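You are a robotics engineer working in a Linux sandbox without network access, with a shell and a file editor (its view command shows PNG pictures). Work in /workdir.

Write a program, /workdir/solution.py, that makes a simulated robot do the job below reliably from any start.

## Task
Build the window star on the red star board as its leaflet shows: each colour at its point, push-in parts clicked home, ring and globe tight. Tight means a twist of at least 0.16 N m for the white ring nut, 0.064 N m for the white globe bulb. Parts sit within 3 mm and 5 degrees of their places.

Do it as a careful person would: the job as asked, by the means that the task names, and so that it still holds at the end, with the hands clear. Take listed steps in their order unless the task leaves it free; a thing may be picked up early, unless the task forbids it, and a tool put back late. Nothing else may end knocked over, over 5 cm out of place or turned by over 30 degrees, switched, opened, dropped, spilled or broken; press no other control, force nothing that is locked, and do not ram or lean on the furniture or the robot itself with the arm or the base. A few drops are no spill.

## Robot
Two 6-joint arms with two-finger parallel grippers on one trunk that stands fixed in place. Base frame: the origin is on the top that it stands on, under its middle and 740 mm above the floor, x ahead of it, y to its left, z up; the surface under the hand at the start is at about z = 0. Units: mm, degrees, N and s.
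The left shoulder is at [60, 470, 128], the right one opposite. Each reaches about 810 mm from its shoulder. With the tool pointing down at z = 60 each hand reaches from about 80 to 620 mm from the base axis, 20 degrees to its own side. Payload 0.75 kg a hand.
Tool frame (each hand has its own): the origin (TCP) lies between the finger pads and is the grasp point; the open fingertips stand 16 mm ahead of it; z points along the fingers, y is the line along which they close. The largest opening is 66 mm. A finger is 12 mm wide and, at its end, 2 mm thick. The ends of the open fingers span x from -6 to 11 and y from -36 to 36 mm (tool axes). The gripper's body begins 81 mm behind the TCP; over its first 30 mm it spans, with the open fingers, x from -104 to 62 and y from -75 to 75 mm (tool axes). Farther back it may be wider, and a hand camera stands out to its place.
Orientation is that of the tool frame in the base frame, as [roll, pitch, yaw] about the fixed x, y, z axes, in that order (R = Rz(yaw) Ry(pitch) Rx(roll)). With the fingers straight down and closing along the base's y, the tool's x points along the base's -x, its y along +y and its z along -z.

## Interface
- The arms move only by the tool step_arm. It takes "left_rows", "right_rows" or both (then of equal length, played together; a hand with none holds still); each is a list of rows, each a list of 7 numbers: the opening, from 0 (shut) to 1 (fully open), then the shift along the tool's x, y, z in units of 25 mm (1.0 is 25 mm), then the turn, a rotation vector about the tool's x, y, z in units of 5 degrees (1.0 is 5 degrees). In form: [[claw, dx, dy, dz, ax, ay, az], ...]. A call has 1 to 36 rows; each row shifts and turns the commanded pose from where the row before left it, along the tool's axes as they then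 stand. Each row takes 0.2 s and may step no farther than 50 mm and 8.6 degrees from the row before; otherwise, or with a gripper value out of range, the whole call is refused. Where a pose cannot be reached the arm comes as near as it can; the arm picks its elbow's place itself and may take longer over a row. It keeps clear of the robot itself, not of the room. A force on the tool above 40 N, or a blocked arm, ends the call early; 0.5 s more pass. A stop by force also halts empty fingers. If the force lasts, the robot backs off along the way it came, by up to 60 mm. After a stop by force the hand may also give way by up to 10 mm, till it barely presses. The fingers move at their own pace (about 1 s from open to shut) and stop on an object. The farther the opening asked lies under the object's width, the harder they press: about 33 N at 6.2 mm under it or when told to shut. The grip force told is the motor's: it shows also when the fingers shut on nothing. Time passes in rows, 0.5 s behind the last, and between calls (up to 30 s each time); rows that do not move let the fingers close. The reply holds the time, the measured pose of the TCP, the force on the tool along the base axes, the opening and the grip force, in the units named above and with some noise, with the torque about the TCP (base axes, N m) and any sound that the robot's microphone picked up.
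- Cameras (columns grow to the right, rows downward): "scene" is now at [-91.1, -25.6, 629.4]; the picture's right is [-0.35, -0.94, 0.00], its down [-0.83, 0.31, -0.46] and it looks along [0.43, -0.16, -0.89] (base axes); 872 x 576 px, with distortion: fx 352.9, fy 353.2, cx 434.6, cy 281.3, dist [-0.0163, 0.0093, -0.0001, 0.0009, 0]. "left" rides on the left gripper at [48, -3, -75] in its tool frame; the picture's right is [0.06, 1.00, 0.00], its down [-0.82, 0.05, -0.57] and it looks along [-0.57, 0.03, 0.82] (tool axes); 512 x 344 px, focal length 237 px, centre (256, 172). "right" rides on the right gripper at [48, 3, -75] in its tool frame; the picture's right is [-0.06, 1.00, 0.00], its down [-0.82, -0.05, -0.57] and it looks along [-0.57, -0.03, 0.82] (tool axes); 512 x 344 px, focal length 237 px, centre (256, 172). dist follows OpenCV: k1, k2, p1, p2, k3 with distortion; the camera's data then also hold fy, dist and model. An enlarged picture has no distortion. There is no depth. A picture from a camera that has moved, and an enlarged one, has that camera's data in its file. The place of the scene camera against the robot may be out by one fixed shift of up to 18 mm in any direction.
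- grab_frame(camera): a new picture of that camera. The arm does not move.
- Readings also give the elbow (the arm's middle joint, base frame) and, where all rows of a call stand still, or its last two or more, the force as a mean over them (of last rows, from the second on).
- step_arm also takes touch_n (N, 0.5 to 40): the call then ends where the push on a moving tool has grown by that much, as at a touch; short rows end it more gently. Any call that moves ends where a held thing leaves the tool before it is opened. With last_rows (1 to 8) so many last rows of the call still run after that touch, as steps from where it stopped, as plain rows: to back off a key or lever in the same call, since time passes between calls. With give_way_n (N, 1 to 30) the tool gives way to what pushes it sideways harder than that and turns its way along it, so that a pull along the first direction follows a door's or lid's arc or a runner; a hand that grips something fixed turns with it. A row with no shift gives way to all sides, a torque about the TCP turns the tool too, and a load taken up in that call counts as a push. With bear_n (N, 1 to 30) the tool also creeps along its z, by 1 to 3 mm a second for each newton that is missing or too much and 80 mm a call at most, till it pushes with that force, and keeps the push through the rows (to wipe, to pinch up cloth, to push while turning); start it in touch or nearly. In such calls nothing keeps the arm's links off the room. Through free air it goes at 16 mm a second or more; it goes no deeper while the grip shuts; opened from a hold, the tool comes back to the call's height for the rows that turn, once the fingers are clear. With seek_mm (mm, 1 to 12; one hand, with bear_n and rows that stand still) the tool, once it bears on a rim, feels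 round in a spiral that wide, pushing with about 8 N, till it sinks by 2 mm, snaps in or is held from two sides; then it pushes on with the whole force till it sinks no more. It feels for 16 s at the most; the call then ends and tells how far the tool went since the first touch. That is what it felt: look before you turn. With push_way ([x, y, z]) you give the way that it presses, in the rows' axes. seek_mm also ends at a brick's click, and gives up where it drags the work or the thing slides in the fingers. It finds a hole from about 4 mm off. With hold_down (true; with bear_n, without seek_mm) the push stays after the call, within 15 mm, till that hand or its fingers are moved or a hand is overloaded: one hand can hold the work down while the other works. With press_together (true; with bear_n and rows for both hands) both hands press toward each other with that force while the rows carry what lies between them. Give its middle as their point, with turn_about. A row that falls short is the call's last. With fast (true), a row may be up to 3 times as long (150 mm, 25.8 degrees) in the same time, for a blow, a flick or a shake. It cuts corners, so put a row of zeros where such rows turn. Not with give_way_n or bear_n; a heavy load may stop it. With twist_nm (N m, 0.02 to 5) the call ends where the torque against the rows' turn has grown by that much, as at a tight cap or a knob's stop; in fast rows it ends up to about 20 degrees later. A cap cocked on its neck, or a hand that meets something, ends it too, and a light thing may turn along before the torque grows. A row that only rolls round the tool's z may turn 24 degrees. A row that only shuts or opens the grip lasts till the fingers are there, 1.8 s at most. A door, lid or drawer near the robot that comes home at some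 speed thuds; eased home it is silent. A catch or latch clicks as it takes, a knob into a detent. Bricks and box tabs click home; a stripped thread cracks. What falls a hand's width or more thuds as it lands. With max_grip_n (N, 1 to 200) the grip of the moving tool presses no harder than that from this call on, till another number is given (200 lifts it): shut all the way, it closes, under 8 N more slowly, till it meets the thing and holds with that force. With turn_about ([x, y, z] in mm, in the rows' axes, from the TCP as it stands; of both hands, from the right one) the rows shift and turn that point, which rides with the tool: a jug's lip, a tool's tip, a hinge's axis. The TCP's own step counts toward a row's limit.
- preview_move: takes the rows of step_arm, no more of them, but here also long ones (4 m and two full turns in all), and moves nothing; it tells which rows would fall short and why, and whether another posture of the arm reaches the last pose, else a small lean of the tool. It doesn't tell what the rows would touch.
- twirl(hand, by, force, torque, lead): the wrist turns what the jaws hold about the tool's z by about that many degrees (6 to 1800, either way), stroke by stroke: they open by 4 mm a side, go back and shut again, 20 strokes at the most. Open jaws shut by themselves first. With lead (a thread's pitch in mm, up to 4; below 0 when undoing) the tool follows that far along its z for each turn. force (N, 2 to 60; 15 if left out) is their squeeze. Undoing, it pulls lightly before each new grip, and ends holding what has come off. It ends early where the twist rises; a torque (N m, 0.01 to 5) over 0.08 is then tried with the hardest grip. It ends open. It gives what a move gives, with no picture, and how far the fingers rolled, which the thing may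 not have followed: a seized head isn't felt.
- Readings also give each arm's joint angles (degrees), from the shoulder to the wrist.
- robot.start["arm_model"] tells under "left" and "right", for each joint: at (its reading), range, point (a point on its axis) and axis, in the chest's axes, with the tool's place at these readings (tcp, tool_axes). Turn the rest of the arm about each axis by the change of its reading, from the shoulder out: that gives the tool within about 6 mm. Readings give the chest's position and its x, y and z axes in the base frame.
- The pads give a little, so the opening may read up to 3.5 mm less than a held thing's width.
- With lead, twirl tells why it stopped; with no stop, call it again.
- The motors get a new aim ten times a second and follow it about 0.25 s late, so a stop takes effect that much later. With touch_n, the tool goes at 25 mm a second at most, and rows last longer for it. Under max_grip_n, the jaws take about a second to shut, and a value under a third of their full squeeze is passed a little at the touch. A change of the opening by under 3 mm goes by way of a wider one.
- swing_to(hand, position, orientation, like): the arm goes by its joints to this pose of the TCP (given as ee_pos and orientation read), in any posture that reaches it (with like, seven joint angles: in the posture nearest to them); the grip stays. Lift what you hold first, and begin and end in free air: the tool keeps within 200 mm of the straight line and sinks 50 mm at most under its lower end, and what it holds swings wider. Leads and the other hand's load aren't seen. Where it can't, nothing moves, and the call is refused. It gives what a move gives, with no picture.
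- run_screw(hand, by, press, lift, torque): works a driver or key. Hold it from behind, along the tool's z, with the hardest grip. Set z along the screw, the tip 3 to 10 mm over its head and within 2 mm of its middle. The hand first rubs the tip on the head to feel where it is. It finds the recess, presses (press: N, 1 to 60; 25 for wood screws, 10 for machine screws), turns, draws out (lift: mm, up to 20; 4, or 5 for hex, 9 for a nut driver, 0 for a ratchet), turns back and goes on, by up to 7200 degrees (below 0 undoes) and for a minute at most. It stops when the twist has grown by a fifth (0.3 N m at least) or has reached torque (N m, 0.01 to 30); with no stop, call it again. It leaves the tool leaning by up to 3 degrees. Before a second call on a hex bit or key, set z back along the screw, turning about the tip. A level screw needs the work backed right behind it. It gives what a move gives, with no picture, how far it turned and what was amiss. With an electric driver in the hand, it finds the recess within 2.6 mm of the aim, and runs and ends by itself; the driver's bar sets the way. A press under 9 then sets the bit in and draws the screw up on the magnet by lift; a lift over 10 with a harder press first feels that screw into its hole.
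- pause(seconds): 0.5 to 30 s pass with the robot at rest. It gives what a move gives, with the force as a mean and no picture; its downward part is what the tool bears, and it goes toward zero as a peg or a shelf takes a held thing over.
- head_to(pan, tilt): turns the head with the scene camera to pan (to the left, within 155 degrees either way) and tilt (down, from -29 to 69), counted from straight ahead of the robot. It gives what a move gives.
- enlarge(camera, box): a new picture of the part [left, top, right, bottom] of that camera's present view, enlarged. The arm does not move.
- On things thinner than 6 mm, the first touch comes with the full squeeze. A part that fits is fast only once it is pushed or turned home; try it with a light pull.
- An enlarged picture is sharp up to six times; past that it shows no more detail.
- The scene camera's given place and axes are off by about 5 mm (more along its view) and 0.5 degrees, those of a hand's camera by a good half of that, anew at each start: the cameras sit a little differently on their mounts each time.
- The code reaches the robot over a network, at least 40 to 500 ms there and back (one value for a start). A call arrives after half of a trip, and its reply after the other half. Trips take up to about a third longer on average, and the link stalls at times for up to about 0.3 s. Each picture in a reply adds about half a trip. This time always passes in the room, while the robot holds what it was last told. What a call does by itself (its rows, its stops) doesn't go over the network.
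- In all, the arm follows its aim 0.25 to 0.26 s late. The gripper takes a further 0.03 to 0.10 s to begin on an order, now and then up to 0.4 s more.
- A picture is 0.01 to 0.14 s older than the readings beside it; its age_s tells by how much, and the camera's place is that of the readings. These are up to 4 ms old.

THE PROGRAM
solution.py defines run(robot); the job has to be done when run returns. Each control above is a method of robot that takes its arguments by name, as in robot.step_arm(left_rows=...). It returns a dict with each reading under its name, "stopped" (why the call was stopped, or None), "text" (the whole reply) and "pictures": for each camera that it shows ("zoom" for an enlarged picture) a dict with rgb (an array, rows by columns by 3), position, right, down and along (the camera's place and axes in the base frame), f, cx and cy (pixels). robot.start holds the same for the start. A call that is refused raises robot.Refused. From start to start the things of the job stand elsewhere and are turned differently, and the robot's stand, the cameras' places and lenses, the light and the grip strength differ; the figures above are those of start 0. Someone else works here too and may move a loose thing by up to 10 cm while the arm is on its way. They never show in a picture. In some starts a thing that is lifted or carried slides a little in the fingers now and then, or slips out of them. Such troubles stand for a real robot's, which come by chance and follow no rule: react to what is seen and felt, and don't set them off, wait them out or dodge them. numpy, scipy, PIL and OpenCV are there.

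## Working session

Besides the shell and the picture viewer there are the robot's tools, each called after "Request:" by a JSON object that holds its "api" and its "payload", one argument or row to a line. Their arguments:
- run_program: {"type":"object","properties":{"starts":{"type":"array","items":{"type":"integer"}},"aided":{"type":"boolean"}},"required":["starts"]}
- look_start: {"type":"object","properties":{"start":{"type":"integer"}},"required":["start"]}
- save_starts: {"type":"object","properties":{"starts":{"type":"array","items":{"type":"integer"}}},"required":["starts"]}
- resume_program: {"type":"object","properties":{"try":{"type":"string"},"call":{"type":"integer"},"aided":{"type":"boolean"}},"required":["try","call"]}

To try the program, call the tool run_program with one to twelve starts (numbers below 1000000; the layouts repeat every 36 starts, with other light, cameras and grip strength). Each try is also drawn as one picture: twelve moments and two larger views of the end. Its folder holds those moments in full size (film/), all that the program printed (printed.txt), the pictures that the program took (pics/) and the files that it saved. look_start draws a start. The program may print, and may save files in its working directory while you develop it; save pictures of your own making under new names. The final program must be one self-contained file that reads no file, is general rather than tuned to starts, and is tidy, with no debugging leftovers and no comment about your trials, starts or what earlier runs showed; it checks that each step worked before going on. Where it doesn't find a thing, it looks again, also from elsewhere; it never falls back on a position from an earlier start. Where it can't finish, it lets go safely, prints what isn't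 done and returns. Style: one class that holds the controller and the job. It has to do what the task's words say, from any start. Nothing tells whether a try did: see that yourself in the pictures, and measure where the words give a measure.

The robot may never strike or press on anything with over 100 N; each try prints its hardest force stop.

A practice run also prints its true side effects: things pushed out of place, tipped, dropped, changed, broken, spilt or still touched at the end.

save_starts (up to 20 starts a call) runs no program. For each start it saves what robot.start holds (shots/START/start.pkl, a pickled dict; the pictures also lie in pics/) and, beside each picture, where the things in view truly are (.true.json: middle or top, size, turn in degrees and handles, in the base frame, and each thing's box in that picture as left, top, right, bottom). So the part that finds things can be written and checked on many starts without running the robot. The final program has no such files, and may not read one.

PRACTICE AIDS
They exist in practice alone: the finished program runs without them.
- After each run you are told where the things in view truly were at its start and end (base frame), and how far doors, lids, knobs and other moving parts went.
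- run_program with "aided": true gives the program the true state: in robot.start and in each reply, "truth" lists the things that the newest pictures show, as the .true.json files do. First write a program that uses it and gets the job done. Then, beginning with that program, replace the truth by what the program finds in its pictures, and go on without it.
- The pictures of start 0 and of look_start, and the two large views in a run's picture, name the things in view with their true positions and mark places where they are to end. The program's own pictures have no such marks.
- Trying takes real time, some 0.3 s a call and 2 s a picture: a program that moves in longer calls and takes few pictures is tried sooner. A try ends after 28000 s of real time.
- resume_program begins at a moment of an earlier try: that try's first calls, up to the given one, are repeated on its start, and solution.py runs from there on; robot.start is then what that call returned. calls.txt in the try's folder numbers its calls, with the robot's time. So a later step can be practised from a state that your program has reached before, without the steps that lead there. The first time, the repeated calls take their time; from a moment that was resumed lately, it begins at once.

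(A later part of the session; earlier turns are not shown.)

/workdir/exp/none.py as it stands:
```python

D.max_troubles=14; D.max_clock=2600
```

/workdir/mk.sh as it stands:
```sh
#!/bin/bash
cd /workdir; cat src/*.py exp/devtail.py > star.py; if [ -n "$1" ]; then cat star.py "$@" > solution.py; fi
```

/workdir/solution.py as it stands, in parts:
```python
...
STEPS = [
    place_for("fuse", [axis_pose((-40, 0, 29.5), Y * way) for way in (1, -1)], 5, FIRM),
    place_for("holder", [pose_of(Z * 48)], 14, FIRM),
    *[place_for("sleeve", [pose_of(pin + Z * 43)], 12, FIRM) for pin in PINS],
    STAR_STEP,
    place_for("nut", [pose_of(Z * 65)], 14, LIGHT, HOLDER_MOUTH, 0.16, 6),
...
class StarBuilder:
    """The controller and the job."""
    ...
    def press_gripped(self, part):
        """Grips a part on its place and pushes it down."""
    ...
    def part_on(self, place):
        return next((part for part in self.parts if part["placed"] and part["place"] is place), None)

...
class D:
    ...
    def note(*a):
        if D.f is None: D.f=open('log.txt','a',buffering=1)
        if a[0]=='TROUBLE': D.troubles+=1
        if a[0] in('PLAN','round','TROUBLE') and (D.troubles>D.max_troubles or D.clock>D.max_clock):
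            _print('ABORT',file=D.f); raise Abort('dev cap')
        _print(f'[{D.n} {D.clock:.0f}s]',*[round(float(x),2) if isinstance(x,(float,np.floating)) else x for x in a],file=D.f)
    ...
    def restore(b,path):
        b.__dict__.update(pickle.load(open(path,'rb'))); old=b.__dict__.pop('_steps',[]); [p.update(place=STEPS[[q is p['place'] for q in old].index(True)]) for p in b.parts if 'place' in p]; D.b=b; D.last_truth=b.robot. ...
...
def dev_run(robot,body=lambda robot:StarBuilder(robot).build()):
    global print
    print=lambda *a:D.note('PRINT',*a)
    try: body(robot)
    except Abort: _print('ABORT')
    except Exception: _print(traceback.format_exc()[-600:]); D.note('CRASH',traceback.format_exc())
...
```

```bash
cd /workdir; ls runs/033_start116/state7*; cat > exp/res2.py <<'EOF'
def body(robot):
    b=StarBuilder.__new__(StarBuilder); b.robot=robot; D.restore(b,'/workdir/runs/033_start116/state714.pkl')
    D.max_clock=3000
    for place in STEPS[-6:-1]*2:
        D.note('AGAIN',place['kind'])
        b.press_gripped(b.part_on(place))
    D.note('END',dict(b.heard))
def run(robot): dev_run(robot,body)
EOF
./mk.sh exp/res2.py; python -m py_compile solution.py
```

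```text
runs/033_start116/state714.pkl
runs/033_start116/state797.pkl
```

Request:
{"api": "resume_program", "payload": {
  "try": "033_start116",
  "call": 714,
  "aided": true
}}

```text
start 116: the program ran to its end; ended at 1061 s after 183 calls; force stops 0; side effects: none; picture: runs/036_start116/film.png
truly, at the start (base frame, mm): gold star middle [404.0, 210.0, 19.0], turned -90.0 degrees; silver reflector cup middle [260.0, -250.0, 18.0], turned 57.0 degrees; silver reflector cup middle [180.0, -275.0, 7.0], turned 175.0 degrees; silver reflector cup middle [403.0, -545.0, 13.0], turned -20.0 degrees; silver reflector cup middle [227.0, -477.0, 13.0], turned -111.0 degrees; silver reflector cup middle [323.0, -250.0, 18.0], turned 101.0 degrees; glass fuse middle [184.0, -133.0, 3.0], turned -124.0 degrees; white lamp holder middle [360.0, -375.0, 36.0], turned 126.0 degrees; white ring nut middle [157.0, -194.0, 6.0], turned -60.0 degrees; white globe bulb middle [207.0, -544.0, 30.0], turned 110.0 degrees; green lamp sleeve middle [324.0, -559.0, 20.0], turned -22.0 degrees; yellow push-in bulb middle [252.0, -307.0, 38.0], turned -44.0 degrees; green lamp sleeve middle [520.0, -341.0, 31.0], turned 179.0 degrees; red push-in bulb middle [519.0, -272.0, 38.0], turned -45.0 degrees; green lamp sleeve middle [419.0, -318.0, 31.0], turned -133.0 degrees; blue push-in bulb middle [229.0, -359.0, 27.0], turned -73.0 degrees
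truly, at the end (base frame, mm): gold star middle [377.0, -74.0, 45.0], turned -18.0 degrees; silver reflector cup middle [396.0, -16.0, 48.0], turned 69.0 degrees; silver reflector cup middle [315.0, -42.0, 48.0], turned -103.0 degrees; silver reflector cup middle [316.0, -127.0, 48.0], turned -76.0 degrees; silver reflector cup middle [395.0, -152.0, 48.0], turned 146.0 degrees; silver reflector cup middle [446.0, -84.0, 48.0], turned 65.0 degrees; white lamp holder middle [373.0, -84.0, 48.0], turned 159.0 degrees; white ring nut middle [373.0, -84.0, 59.0], turned -102.0 degrees; white globe bulb middle [207.0, -544.0, 30.0], turned 110.0 degrees; green lamp sleeve middle [395.0, -153.0, 43.0], turned -36.0 degrees; yellow push-in bulb middle [445.0, -84.0, 78.0], turned -30.0 degrees; green lamp sleeve middle [395.0, -16.0, 43.0], turned -132.0 degrees; red push-in bulb middle [395.0, -16.0, 78.0], turned 6.0 degrees; green lamp sleeve middle [445.0, -84.0, 43.0], turned -121.0 degrees; blue push-in bulb middle [315.0, -42.0, 78.0], turned -50.0 degrees; green lamp sleeve middle [315.0, -42.0, 43.0], turned 125.0 degrees
```

```bash
cd /workdir; grep -E "AGAIN|heard|END|TROUBLE|CRASH|WEDGED" runs/036_start116/log.txt | cut -c1-120; cat src/fb_find.py; cat src/d_fit.py
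```

```text
[714 0s] AGAIN yellow
[731 880s] AGAIN red
[749 899s] AGAIN blue
[768 920s] AGAIN orange
[785 939s] AGAIN purple
[803 958s] AGAIN yellow
[823 980s] AGAIN red
[844 1003s] AGAIN blue
[863 1024s] AGAIN orange
[879 1042s] AGAIN purple
[897 1061s] END {'snap': 12}
# ---------------------------------------------------------------- finding parts

# The colour that gives a part away, the share of its outline that usually shows, and the angles
# from the upright at which it rests by itself and at which it may lean on something.
LOOKS = {
    "star": ("gold", 0.9, (0,), ()),
    "globe": ("white", 1.1, (0, 70, 180), (125,)),
    "holder": ("white", 0.65, (0, 98, 180), (75,)),
    "nut": ("white", 0.68, (0,), (30, 55, 90)),
    **{colour: (colour, 0.66, (0, 86), (45, 72, 100)) for colour in BULB_COLOURS},
    "sleeve": ("green", 0.78, (0, 96, 180), (70, 120)),
    "cup": ("silver", 0.58, (0, 180), (22, 45, 90, 150)),
    "fuse": ("glass", 1.0, (90,), (55, 125)),
}


def off_bench(room, points):
    """How far points lie beyond the table's free top: behind the leaflets, the walls or the basket."""
    local = carry(inverse(room["bench"]), points)
    x, y = local[..., 0], local[..., 1]
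    behind = np.minimum((local - X * LEAFLET_FOOT) @ turn(Y * LEAFLET_LEAN) @ X, y - LEAFLET_END + 10)
    return np.max([behind, WALL - y, y - 435, -440 - x, x - 365], axis=0)


def rests(room, kind, pose, eye):
    """The pose slid along the line of sight onto each level, as (how far it floats or cuts in, pose), best first."""
    hull, ray, found = carry(pose, SHAPES[kind]["hull"]), pose[:3, 3] - eye, []
    foot = hull[hull[:, 2] < hull[:, 2].min() + 2].mean(axis=0)
    wider_than_holes = np.linalg.norm(SHAPES[kind]["hull"][:, :2], axis=1) > 7
    for level in (room["deck"], MAT_TOP, 0.0, RACK_TOP):
        shift = ray * (level - hull[:, 2].min()) / min(ray[2], -1)
        points = np.r_[[foot], hull] + shift
        to_floor, to_blocks = floor_gaps(room, points), box_gaps(BLOCKS, carry(inverse(room["bench"]), points))
        floating = to_blocks[0] + 1.5 if level == RACK_TOP else to_floor[0]
        cutting = -min(to_floor.min(), to_blocks[1:][wider_than_holes].min(initial=0) + 4)
        found.append((max(floating, cutting), shifted(pose, shift)))
    return sorted(found, key=lambda rest: rest[0])


def edge_maps(view):
    """For each of eight directions, how near each pixel is to an edge that faces that way."""
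    if "edges" not in view["maps"]:
        smooth = cv2.GaussianBlur(view["rgb"], (0, 0), 0.6)
        right, down = cv2.Sobel(smooth, -1, 1, 0, scale=1 / 8), cv2.Sobel(smooth, -1, 0, 1, scale=1 / 8)
        doubled = ((right + 1j * down) ** 2).sum(axis=2)
        strength = ramp(np.sqrt(np.abs(doubled)) / (12 + 0.15 * smooth.mean(axis=2)), 0.08, 0.35) * (view["cover"] == 0)
        maps = [(strength * np.maximum(np.cos(np.angle(doubled) - math.tau * k / 8), 0) ** 2).astype(np.float32)
                for k in range(8)]
        view["maps"]["edges"] = np.array([cv2.GaussianBlur(edges, (0, 0), 0.8) for edges in maps])
    return view["maps"]["edges"]


def seeds_of(view, colour, open_ground):
    """The pixels round which a colour gathers, the strongest first."""
    blur, least = {"gold": (25, 0.4), "silver": (3, 0.08), "glass": (3, 0.3)}.get(colour, (4, 0.3))
    shade = cv2.GaussianBlur(colour_map(view, colour) * (open_ground & (view["cover"] == 0)), (0, 0), blur)
    pixels = np.argwhere((shade > least) & (shade == cv2.dilate(shade, np.ones((21, 21)))))
    return [pixel[::-1] for pixel in sorted(pixels, key=lambda pixel: -shade[tuple(pixel)])[:14]]


def ways_to_rest(kind, tilts):
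    if kind == "star":
        return [turn(Z * yaw) for yaw in range(0, 72, 4)]
    span = 180 if kind == "fuse" else 360
    return [turn(Z * yaw) @ turn(Y * tilt) for tilt in tilts
            for yaw in np.linspace(0, span, round(17 * math.sin(math.radians(tilt))) + 1, False)]


def guesses_at(view, kind, seed, rotations):
    """For each rotation, the pose near a seed that suits a coarse view best, with its score; the best first."""
    edges, width = edge_maps(view), view["rgb"].shape[1]
    shifts, guesses = np.array(list(itertools.product(range(-22, 23, 2), repeat=2))), []

    def pick(maps, pixels, layers=0):
        places = np.round(pixels).astype(int) @ [1, width] + layers * edges[0].size
        return maps.take(places + (shifts @ [1, width])[:, None], mode="clip")

    for rotation in rotations:
        pose = pose_of(seed, rotation)
        points, tangents, normals, colours = outline(SHAPES[kind], carry(inverse(pose), view["pose"][:3, 3]))
        pixels = project(view, carry(pose, points))
        across = across_edges(view, carry(pose, points), tangents @ rotation.T, normals @ rotation.T)
        hits = pick(edges, pixels, np.round(np.arctan2(across[:, 1], across[:, 0]) * 16 / math.tau).astype(int) % 8)
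        scores, painted = hits.mean(axis=1), (colours != "inner") & (colours != "any")
        for colour in set(colours[painted]):
            inside, outside = (pick(colour_map(view, colour), (pixels + way * across)[colours == colour])
                               for way in (-2.5, 2.5))
            scores += 0.6 * (inside - 0.5 * outside).sum(axis=1) / painted.sum()
        if kind == "globe":
            scores += (hits[:, ~painted] - 0.15).sum(axis=1) / 80
        centre = on_level(view, project(view, seed) + shifts[scores.argmax()], seed[2])
        guesses.append((scores.max(), pose_of(centre, rotation)))
    return sorted(guesses, key=lambda guess: -guess[0])


def fuse_likeness(view, pose):
    """How much a place looks like a bar of glass whose two ends stand out from it, from 0 to 1."""
    aside = unit(np.cross(pose[:3, 2], pose[:3, 3] - view["pose"][:3, 3]))
    pixels = project(view, [[carry(pose, Z * z) + aside * y for y in (-6, -1.8, 0, 1.8, 6)]
                            for z in (-20, *range(-14, 15, 2), 20)])
    glass = sample(colour_map(view, "glass"), pixels)
    bar = glass[1:-1, 1:4].max(axis=1).mean() - glass[:, [0, 4]].mean() - 0.7 * glass[[0, -1], 1:4].mean()
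    pale = np.log(sample(view["rgb"], pixels[1:-1, 1:4]).min(axis=2) + 12)
    contrast = np.abs(pale - np.median(pale[3:-3], axis=0))
    caps = ramp(min(contrast[:3].max(), contrast[-3:].max()), 0.2, 0.4)
    return ramp(bar, 0.2, 1) * ramp(glass[4:-4, 1:4].mean(), 0.2, 0.6) * (0.7 + 0.3 * caps)


def merit(view, kind, found):
    """How well a fit shows that the part is there: about 1 for a part in plain sight."""
    if found["count"] < 15:
        return 0.0
    edges, matched, pose = found["edges"], found["matched"], found["pose"]
    painted = (edges["colours"] != "inner") & (edges["colours"] != "any")
    sides = np.round(np.arctan2(*edges["across"].T) * 6 / math.tau).astype(int) % 6
    score = np.average(matched, weights=1 / (np.bincount(sides)[sides] + 8))
    if kind == "fuse":
        score = fuse_likeness(view, pose) * (0.8 + 0.4 * score)
    elif kind == "cup":
        disc = [heading(angle) * radius for angle in range(0, 360, 15) for radius in (10, 13, 16)]
        score *= ramp(sample(colour_map(view, "silver"), project(view, carry(pose, disc))).mean(), 0.01, 0.08)
    elif painted.any():
        if kind == "globe":
            score = matched[painted].mean() + max((matched[~painted] - 0.3).sum() / 120, -0.03)
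        inside = edges["pixels"] - 2 * edges["scale"][:, None] * edges["across"]
        fill = [sample(colour_map(view, colour), inside[edges["colours"] == colour])
                for colour in set(edges["colours"][painted])]
        score *= ramp(np.concatenate(fill).mean(), 0.1, 0.5)
    return score * ramp(len(painted) / edges["total"], 0.3, 0.7) / LOOKS[kind][1]


def fuse_may_lie(room, pose, eye):
    """Whether a pale bar can be the fuse: neither up in the air nor an edge of the rack or the stand."""
    centre, slant = pose[:3, 3], abs(angle_between(Z, pose[:3, 2]) - 90)
    sight = carry(inverse(room["bench"]), centre + unit(eye - centre) * np.arange(-10, 30, 2)[:, None])
    grounded = slant < 8 or slant < 48 and floor_gaps(room, centre[None])[0] < 8
    return grounded and box_gaps(BLOCKS[:2], sight).min() > 1.5


def settle(room, view, kind, pose):
    """Fits a guess to the view."""
    eye, tilt = view["pose"][:3, 3], angle_between(Z, pose[:3, 2])
    lean_doubt = 12 if round(tilt) in LOOKS[kind][3] else 0.3 if abs(pose[2, 2]) > 0.995 or kind == "fuse" else 5
    finest = max(spreads_for(kind)[-1], 1.3 / scale_at(view, pose[:3, 3]))
    for spreads in ([3, 2, 1.5, 1.2], [1.2, finest]):
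        resting = rests(room, kind, pose, eye)[0][1]
        found = fit([view], SHAPES[kind], resting, [5, 5, 1.5, lean_doubt, lean_doubt, 12], spreads)
        pose = found["pose"]
    tilt = angle_between(Z, pose[:3, 2])
    if kind != "star":
        pose = axis_pose(pose[:3, 3], Z if tilt < 8 else -Z if tilt > 172 else pose[:3, 2])
    score = merit(view, kind, found) + 0.08 * any(abs(tilt - rest) < 8 for rest in LOOKS[kind][2])
    hull = carry(pose, SHAPES[kind]["hull"])
    score *= ramp(off_bench(room, hull).max(), 16, 8) * ramp(np.linalg.norm(pose[:2, 3]), 70, 85)
    levels = rests(room, kind, pose, eye)
    score *= 1 - 0.2 * ramp(levels[0][0], 2.5, 6)
    if kind == "fuse" and not fuse_may_lie(room, pose, eye):
        score *= 0.5
    return {"kind": kind, "pose": levels[0][1], "merit": score, "placed": False,
            "others": [other for misfit, other in levels[1:] if misfit < 3.5]}


def recognise(room, view, kind, ray, upright):
    """The best fit of a part near a line of sight, either upright or resting in any way."""
    tilts = (LOOKS[kind][2] + LOOKS[kind][3])[:1 if upright else None]
    eye, reach = view["pose"][:3, 3], {"star": 190, "fuse": 44}.get(kind, 62)
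    seed = eye + ray * (8 + 0.8 * SHAPES[kind]["high"] * (kind != "fuse") - eye[2]) / min(ray[2], -0.1)
    guesses = guesses_at(cut(view, seed, reach, 62 / reach), kind, seed, ways_to_rest(kind, tilts))
    fine, fits, best = cut(view, seed, reach, min(scale_at(view, seed), 2.5)), [], {"merit": 0.0}
    for rank, (score, pose) in enumerate(guesses):
        if score < 0.25 or best["merit"] > 1.05:
            break
        patience = 2 if best["merit"] < 0.45 else 8 if best["merit"] < 0.9 else 4
        promising = rank < patience and score > guesses[0][0] - 0.15
        if promising or pose[2, 2] > 0.99 and kind != "star":
            fits.append(settle(room, fine, kind, pose))
            best = max(fits, key=lambda part: part["merit"])
    for part in fits:
        novel = all(differ(kind, part["pose"], pose) for pose in (best["pose"], *best["others"]))
        if novel and part["merit"] > max(best["merit"] - 0.25, 0.5):
            best["others"].append(part["pose"])
    return best


def likeliest(fits, prior):
    """The fit with the most edges to show for it, counting a change from the prior pose against it."""
    def evidence(found):
        change = np.linalg.norm(step_between(prior, found["pose"]) / [4, 4, 4, 2, 2, 2])
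        support = found["count"] * (1 - 0.33 / max(found["share"], 0.01))
        return support - 2.5 * math.log1p(change ** 2) ** 0.5 - change / 5

    return max(fits, key=evidence)


def swivelled(view, found, prior):
    """A fit of the globe with its screw tried in all nearby directions about its ball."""
    ball = pose_of(Z * HOLDS["globe"]["height"])
    starts = [found["pose"] @ ball @ pose_of(0 * X, turn([*angles, 0])) @ inverse(ball)
              for angles in itertools.product(range(-35, 36, 7), repeat=2) if math.hypot(*angles) < 38]
    return likeliest([found] + [fit([view], SHAPES["globe"], start, [2, 2, 2, 3, 3, 3], [0.7, 0.35])
                                for start in starts], prior)


def refit(view, kind, pose):
    """Fits a part to a close view, near the pose that it is thought to have; returns (merit, pose)."""
    def rating(found):
        score = max(merit(view, kind, found), 0.8 * found["share"] * (kind != "fuse" and found["count"] > 30))
        if kind in BULB_COLOURS and angle_between(pose[:3, 2], view["pose"][:3, 3] - centre) < 25:
            # Seen from its tip, a bulb shows little outline but a full disc of its colour.
            disc = carry(found["pose"], [7 * (heading(angle) + Z) for angle in range(0, 360, 30)])
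            fill = sample(colour_map(view, kind), project(view, disc)).mean()
            score = max(score, 0.48 * ramp(fill, 0.1, 0.4) + 0.35 * found["share"])
        return score - 0.02 * max(np.linalg.norm(found["pose"][:3, 3] - centre) - 3, 0)

    centre, reach, upright = pose[:3, 3], 190 if kind == "star" else 44, abs(pose[2, 2]) > 0.995
    rotations = [turn(Z * yaw) @ pose[:3, :3] for yaw in ([0] if upright else range(-40, 41, 10))]
    guesses = guesses_at(cut(view, centre, reach, 70 / reach), kind, centre, rotations)
    level = upright or kind == "fuse" and abs(pose[2, 2]) < 0.1
    doubt = [4, 4, 1, 0.3, 0.3, 8] if level else [4, 4, 1, 5, 5, 8]
    found = max((fit([view], SHAPES[kind], guess, doubt, spreads_for(kind)) for _, guess in guesses[:3]), key=rating)
    if kind == "globe" and not upright:
        found = swivelled(view, found, found["pose"])
    return rating(found), seated(kind, pose, [found["pose"]])


def fit_held(view, kind, held):
    """Fits a part to a view in the tool's frame; it may have slid or turned between the fingers."""
    shape, pinch, spreads, play = SHAPES[kind], pose_of(HOLDS[kind]["pinch"]), spreads_for(kind), 1.0
    if kind == "fuse":
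        # So thin a thing can only sit at the very tips.
        shape, held, play = dict(shape, paint=[(0, "any")]), shifted(held, Z * min(15 - held[2, 3], 0)), 0.05
    starts = [pinch @ pose_of(Z * slide * play, turn(Y * angle)) @ inverse(pinch) @ held
              for slide, angle in ((0, 0), (6, 0), (-5, 0), (0, 12), (0, -12), (0, 25), (0, -25), (0, 40), (0, -40))]
    fits = [fit([view], shape, start, [3, 2, 2 * play, 3, 3, 3], spreads) for start in starts]
    found = likeliest([fit([view], shape, held, [3, 2, 2 * play, 1, 0.03, 1], spreads), *fits], held)
    return swivelled(view, found, held) if kind == "globe" else found


def differ(kind, first, second):
    """Whether two poses of a part call for different grips."""
    angle = angle_between(first[:3, 2], second[:3, 2])
    if kind == "fuse":
        angle = min(angle, 180 - angle)
    return np.linalg.norm(first[:3, 3] - second[:3, 3]) > 8 or angle > 10


def in_full_view(view, part):
    return in_picture(view, project(view, carry(part["pose"], SHAPES[part["kind"]]["hull"])), 0).all()


def find_parts(room, view, kinds, known):
    """The parts of these kinds that a view shows in full, apart from the known ones; upright ones are tried first."""
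    view = dict(view, cover=view["cover"].copy())
    cover_parts(view, known, 2)
    small, parts = shrunk(view, min(0.8 / scale_at(view, middle_of(view)), 1)), []
    low, high = ((off_bench(room, points) < -3) & (scale_at(view, points) > 0.5)
                 for points in (on_level(small, pixels_of(small), height) for height in (6, 50)))
    for upright in (True, False):
        for colour in dict.fromkeys(LOOKS[kind][0] for kind in LOOKS if kind in kinds):
            for pixel in seeds_of(small, colour, low if colour in ("white", "silver", "glass") else high):
                if small["cover"][pixel[1], pixel[0]]:
                    continue
                best = max((recognise(room, view, kind, rays_of(small, pixel), upright)
                            for kind in kinds if LOOKS[kind][0] == colour), key=lambda part: part["merit"])
                D.seen.append((colour, upright, on_level(small, pixel, 15), best))  #dev
                if best["merit"] > (0.98 if upright else 0.55) and not any(overlap(best, other) for other in known):
                    parts += [best] * bool(in_full_view(view, best))
                    for picture in (view, small) * bool(best["merit"] > 0.75):
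                        cover_up(picture, SHAPES[best["kind"]], best["pose"], 2)
    return distinct(parts)


def stray_colour(room, view, colour, part, known):
    """The area, in square mm, of a colour that shows close round a part and belongs to none of the known ones."""
    view = cut(view, part["pose"][:3, 3], 50, 2)
    around = dict(view, cover=0 * view["cover"])
    cover_up(around, SHAPES[part["kind"]], part["pose"], 8)
    cover_parts(view, known, 0)
    open_ground = (around["cover"] > view["cover"]) & (off_bench(room, on_level(view, pixels_of(view), 3)) < -3)
    return cv2.morphologyEx(colour_map(view, colour) * open_ground, cv2.MORPH_OPEN, np.ones((4, 4))).sum() / 4


def distinct(parts):
    """The best of each group of finds that claim one place, the best first."""
    parts = sorted(parts, key=lambda part: -part["merit"])
    return [part for rank, part in enumerate(parts) if not any(overlap(part, other) for other in parts[:rank])]


def overlap(part, other, distance=12):
    return np.linalg.norm(part["pose"][:3, 3] - other["pose"][:3, 3]) < distance


# ---------------------------------------------------------------- pictures


def picture_pose(picture):
    axes = np.array([picture["right"], picture["down"], picture["along"]], float).T
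    left, _, right = np.linalg.svd(axes)
    return pose_of(picture["position"], left @ right)


def make_view(picture, pose, balance=np.ones(3)):
    """A picture with its camera's pose; `cover` marks the pixels that are left out of fits."""
    return {
        "rgb": picture["rgb"].astype(np.float32) * np.asarray(balance, np.float32),
        "pose": pose,
        "f": picture["f"],
        "centre": np.array([picture["cx"], picture["cy"]]) - 0.5,
        "maps": {},
        "cover": np.zeros(picture["rgb"].shape[:2], np.uint8),
    }


def project(view, points):
    seen = (np.asarray(points, float) - view["pose"][:3, 3]) @ view["pose"][:3, :3]
    return seen[..., :2] / np.maximum(seen[..., 2:], 1.0) * view["f"] + view["centre"]


def rays_of(view, pixels):
    flat = (np.asarray(pixels, float) - view["centre"]) / view["f"]
    return unit(np.concatenate([flat, np.ones_like(flat[..., :1])], axis=-1) @ view["pose"][:3, :3].T)


def on_level(view, pixels, height):
    rays, eye = rays_of(view, pixels), view["pose"][:3, 3]
    return eye + rays * (height - eye[2]) / np.minimum(rays[..., 2:], -1e-3)


def pixels_of(view):
    return np.indices(view["cover"].shape)[::-1].transpose(1, 2, 0)


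def middle_of(view):
    return on_level(view, np.array(view["cover"].shape[::-1]) / 2, 15)


def scale_at(view, points):
    """Pixels to the mm."""
    return view["f"] / np.maximum((points - view["pose"][:3, 3]) @ view["pose"][:3, 2], 30)


def shrunk(view, factor):
    """The view at a lower resolution."""
    rgb = cv2.resize(view["rgb"], None, fx=factor, fy=factor, interpolation=cv2.INTER_AREA)
    cover = cv2.resize(view["cover"], rgb.shape[1::-1], interpolation=cv2.INTER_NEAREST)
    return dict(view, rgb=rgb, cover=cover, maps={}, f=view["f"] * factor, centre=(view["centre"] + 0.5) * factor - 0.5)


def cut(view, centre, radius, scale):
    """A square of the view round a point, at so many pixels to the mm."""
    half = math.ceil(radius * scale_at(view, centre))
    corner = np.round(project(view, centre)) - half
    shift, size = np.c_[np.eye(2), -corner], (2 * half, 2 * half)
    rgb = cv2.warpAffine(view["rgb"], shift, size, flags=cv2.INTER_NEAREST, borderMode=cv2.BORDER_REPLICATE)
    cover = cv2.warpAffine(view["cover"], shift, size, borderValue=255)
    return shrunk(dict(view, rgb=rgb, cover=cover, centre=view["centre"] - corner), scale / scale_at(view, centre))


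def in_picture(view, pixels, margin=3):
    rows, columns = view["rgb"].shape[:2]
    return (pixels >= margin).all(axis=-1) & (pixels <= [columns - 1 - margin, rows - 1 - margin]).all(axis=-1)


def sample(image, pixels):
    """The image's values at a row or a grid of pixels."""
    grid = np.asarray(pixels, np.float32)
    values = cv2.remap(image, grid if grid.ndim == 3 else grid[None], None, cv2.INTER_LINEAR,
                       borderMode=cv2.BORDER_REPLICATE)
    return values if grid.ndim == 3 else values[0]


def across_edges(view, points, tangents, normals):
    """The directions in the picture that cross these edges outwards."""
    pixels = project(view, points)
    across = unit(project(view, points + 0.1 * tangents) - pixels)[:, ::-1] * [-1, 1]
    across[((project(view, points + 0.1 * normals) - pixels) * across).sum(axis=1) < 0] *= -1
    return across


def find_edges(view, shape, pose, spread, by_colour):
    """Searches across the shape's outline for edges, about three spreads (mm) to either side."""
    eye = view["pose"][:3, 3]
    points, tangents, normals, colours = outline(shape, carry(inverse(pose), eye))
    points, tangents, normals = carry(pose, points), tangents @ pose[:3, :3].T, normals @ pose[:3, :3].T
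    keep = in_picture(view, project(view, points)) & ((points - eye) @ view["pose"][:3, 2] > 20)
    if keep.any():
        keep &= sample(view["cover"], project(view, points)) == 0
    if keep.sum() < 3:
        return None
    points, tangents, normals, colours = points[keep], tangents[keep], normals[keep], colours[keep]
    pixels = project(view, points)
    across = across_edges(view, points, tangents, normals)
    along = across[:, ::-1] * [1, -1]

    seen = (points - eye) @ view["pose"][:3, :3]
    scale = view["f"] / seen[:, 2]
    gain = np.c_[across, -(across * seen[:, :2]).sum(axis=1) / seen[:, 2]] @ view["pose"][:3, :3].T * scale[:, None]
    jacobian = np.c_[gain, np.radians(np.cross(points - pose[:3, 3], gain))]

    width = max(spread * np.median(scale), 1.0)
    offsets = np.linspace(-1, 1, 41) * (3 * width + 4)
    pitch = offsets[1] - offsets[0]
    grid = pixels[:, None] + across[:, None] * offsets[None, :, None]
    blur = max(0.8 / pitch, 0.8)
    strip = sum(sample(view["rgb"], grid + along[:, None] * shift) for shift in (-1.2, 0, 1.2)) / 3
    slope = gaussian_filter1d(strip, blur, axis=1, order=1) * blur
    strength = np.linalg.norm(slope, axis=2) / (12 + 0.15 * strip.mean(axis=(1, 2)))[:, None]
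    for colour in set(colours) - {"inner", "any"}:
        chosen = colours == colour
        shade = sample(colour_map(view, colour), grid[chosen])
        if by_colour or colour == "glass":
            strength[chosen] = -5 * blur * gaussian_filter1d(shade, blur, axis=1, order=1)
        else:
            drop = -2.5 * 3 * blur * gaussian_filter1d(shade, 3 * blur, axis=1, order=1)
            strength[chosen] *= np.clip(0.3 + 2 * drop, 0.3, 1)
    strength = np.maximum(strength - 0.06, 0) * in_picture(view, grid, 1)
    strength *= cv2.dilate(sample(view["cover"], grid), np.ones((1, 5))) == 0

    before, peak, after = strength[:, :-2], strength[:, 1:-1], strength[:, 2:]
    is_peak = (peak > before) & (peak >= after)
    places = offsets[1:-1] + pitch * 0.5 * (before - after) / np.minimum(before - 2 * peak + after, -1e-6) * is_peak
    power = peak ** 2 * is_peak
    quality = power / (power + 0.02 + 0.25 * power.max(axis=1, keepdims=True))
    return {"jacobian": jacobian, "places": places, "quality": quality, "width": width, "colours": colours,
            "pixels": pixels, "across": across, "scale": scale, "total": len(keep)}


def fit(views, shape, pose, doubt, spreads, prior=None):
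    """Moves a shape until its outline lies on the edges in the views.

    doubt holds the standard deviations of the prior pose (shift, turn), spreads the falling
    search widths in mm. The result holds the pose, its information matrix, and the share and
    number of outline points that found an edge.
    """
    prior = pose if prior is None else prior
    stiffness = np.diag(np.asarray(doubt, float) ** -2) if np.ndim(doubt) == 1 else doubt
    for stage, spread in enumerate(spreads):
        found = [find_edges(view, shape, pose, spread, stage < len(spreads) - 2) for view in views]
        found = [edges for edges in found if edges is not None]
        if not found:
            return {"pose": pose, "information": np.zeros((6, 6)), "share": 0.0, "count": 0.0}
        step = np.zeros(6)
        for narrowing in (1.0, 0.8, 0.6, 0.5):
            information, pull, matched = np.zeros((6, 6)), -stiffness @ step_between(prior, pose), []
            for edges in found:
                jacobian, width = edges["jacobian"], max(edges["width"] * narrowing, 0.7)
                misses = edges["places"] - (jacobian @ step)[:, None]
                weights = edges["quality"] / (1 + 0.5 * (misses / width) ** 2) ** 2
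                best = np.arange(len(weights)), weights.argmax(axis=1)
                weight = weights[best] / width ** 2
                information += jacobian.T @ (jacobian * weight[:, None])
                pull += jacobian.T @ (weight * edges["places"][best])
                matched.append(np.minimum(weights[best] / 0.6, 1))
            step = np.linalg.solve(information + stiffness, pull)
        pose = moved(pose, step)
    matched = np.concatenate(matched)
    return {"pose": pose, "information": information, "share": matched.mean(), "count": matched.sum(),
            "matched": matched, "edges": found[0]}


def fit_widely(view, shape, pose, doubt, reach):
    """The best fit of a large flat shape that may lie up to `reach` beside a pose."""
    best = {"count": -1}
    for distance in range(0, reach + 1, 15):
        for angle in np.linspace(0, 360, max(distance * 2 // 5, 1), False):
            found = fit([view], shape, shifted(pose, distance * heading(angle)), doubt, [8, 5, 3, 2, 1, 0.6, 0.6])
            best = max(best, found, key=lambda found: found["count"])
            if best["share"] > 0.85:
                return best
    return best


def weight_of(found, floor):
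    """How much a fit counts: its information, but no surer than the standard deviations in floor."""
    covariance = 4 * np.linalg.inv(found["information"] + 1e-6 * np.eye(6)) + np.diag(np.square(floor))
    return np.linalg.inv(covariance)


def blobs(mask, smallest):
    """The pixels of each patch of a mask, the largest first."""
    count, labels, stats, _ = cv2.connectedComponentsWithStats(mask.astype(np.uint8))
    patches = []
    for label in sorted(range(1, count), key=lambda label: -stats[label, cv2.CC_STAT_AREA]):
        left, top, width, height, area = stats[label]
        if area >= smallest:
            patches.append(np.argwhere(labels[top:top + height, left:left + width] == label)[:, ::-1] + [left, top])
    return patches


def finger_corners(opening):
    """The outline of each finger as the hand's camera sees it, in the tool's frame."""
    corners = np.array([(-32.5, 8.7, -70), (-1.2, 0, 15.8), (8.6, 0, 15.8), (8.6, 2, 15.8), (15.9, 18.2, -21),
                        (15.9, 120, -21), (-32.5, 120, -70)])
    return [(corners + Y * opening / 2) * [1, side, 1] for side in (1, -1)]


def finger_drawing(opening):
    return drawing([(start + (end - start) * share, unit(end - start), X + Y, "any")
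                    for corners in finger_corners(opening)
                    for start, end in (corners[[1, 0]], corners[[1, 2]], corners[[3, 4]])
                    for share in np.linspace(0.15, 0.7, 10)])


def finger_cover(view, tool, opening):
    cover = np.zeros(view["rgb"].shape[:2], np.uint8)
    for corners in finger_corners(opening):
        pixels = np.round(project(view, carry(tool, corners))).astype(np.int32)
        cv2.fillPoly(cover, [pixels], 255)
        cv2.polylines(cover, [pixels], True, 255, round(view["f"] / 35))
    return cover


def cover_up(view, shape, pose, margin=0.0):
    """Leaves out of later fits all that a thing hides."""
    points = outline(shape, carry(inverse(pose), view["pose"][:3, 3]))[0]
    hull = cv2.convexHull(np.round(project(view, carry(pose, points))).astype(np.int32))
    if (pose[:3, 3] - view["pose"][:3, 3]) @ view["pose"][:3, 2] > 30:
        cv2.fillPoly(view["cover"], [hull], 255)
        cv2.polylines(view["cover"], [hull], True, 255, 1 + round(2 * margin * scale_at(view, pose[:3, 3])))


def cover_parts(view, parts, margin):
    """Covers up all these parts but the gold star, on which others may lie."""
    for part in parts:
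        if part["kind"] != "star":
            cover_up(view, SHAPES[part["kind"]], part["pose"], margin)


def spreads_for(kind):
    """The search widths for fitting a part from close by; fluted rims are matched loosely."""
    return [3, 2, 1.2, 0.8, 0.8] if kind in ("nut", "cup") else [3, 2, 1, 0.5, 0.35]
```

```bash
cd /workdir; ./mk.sh exp/none.py; python -m py_compile solution.py; rm -rf src_037; cp -r src src_037
```

```text
(no output)
```

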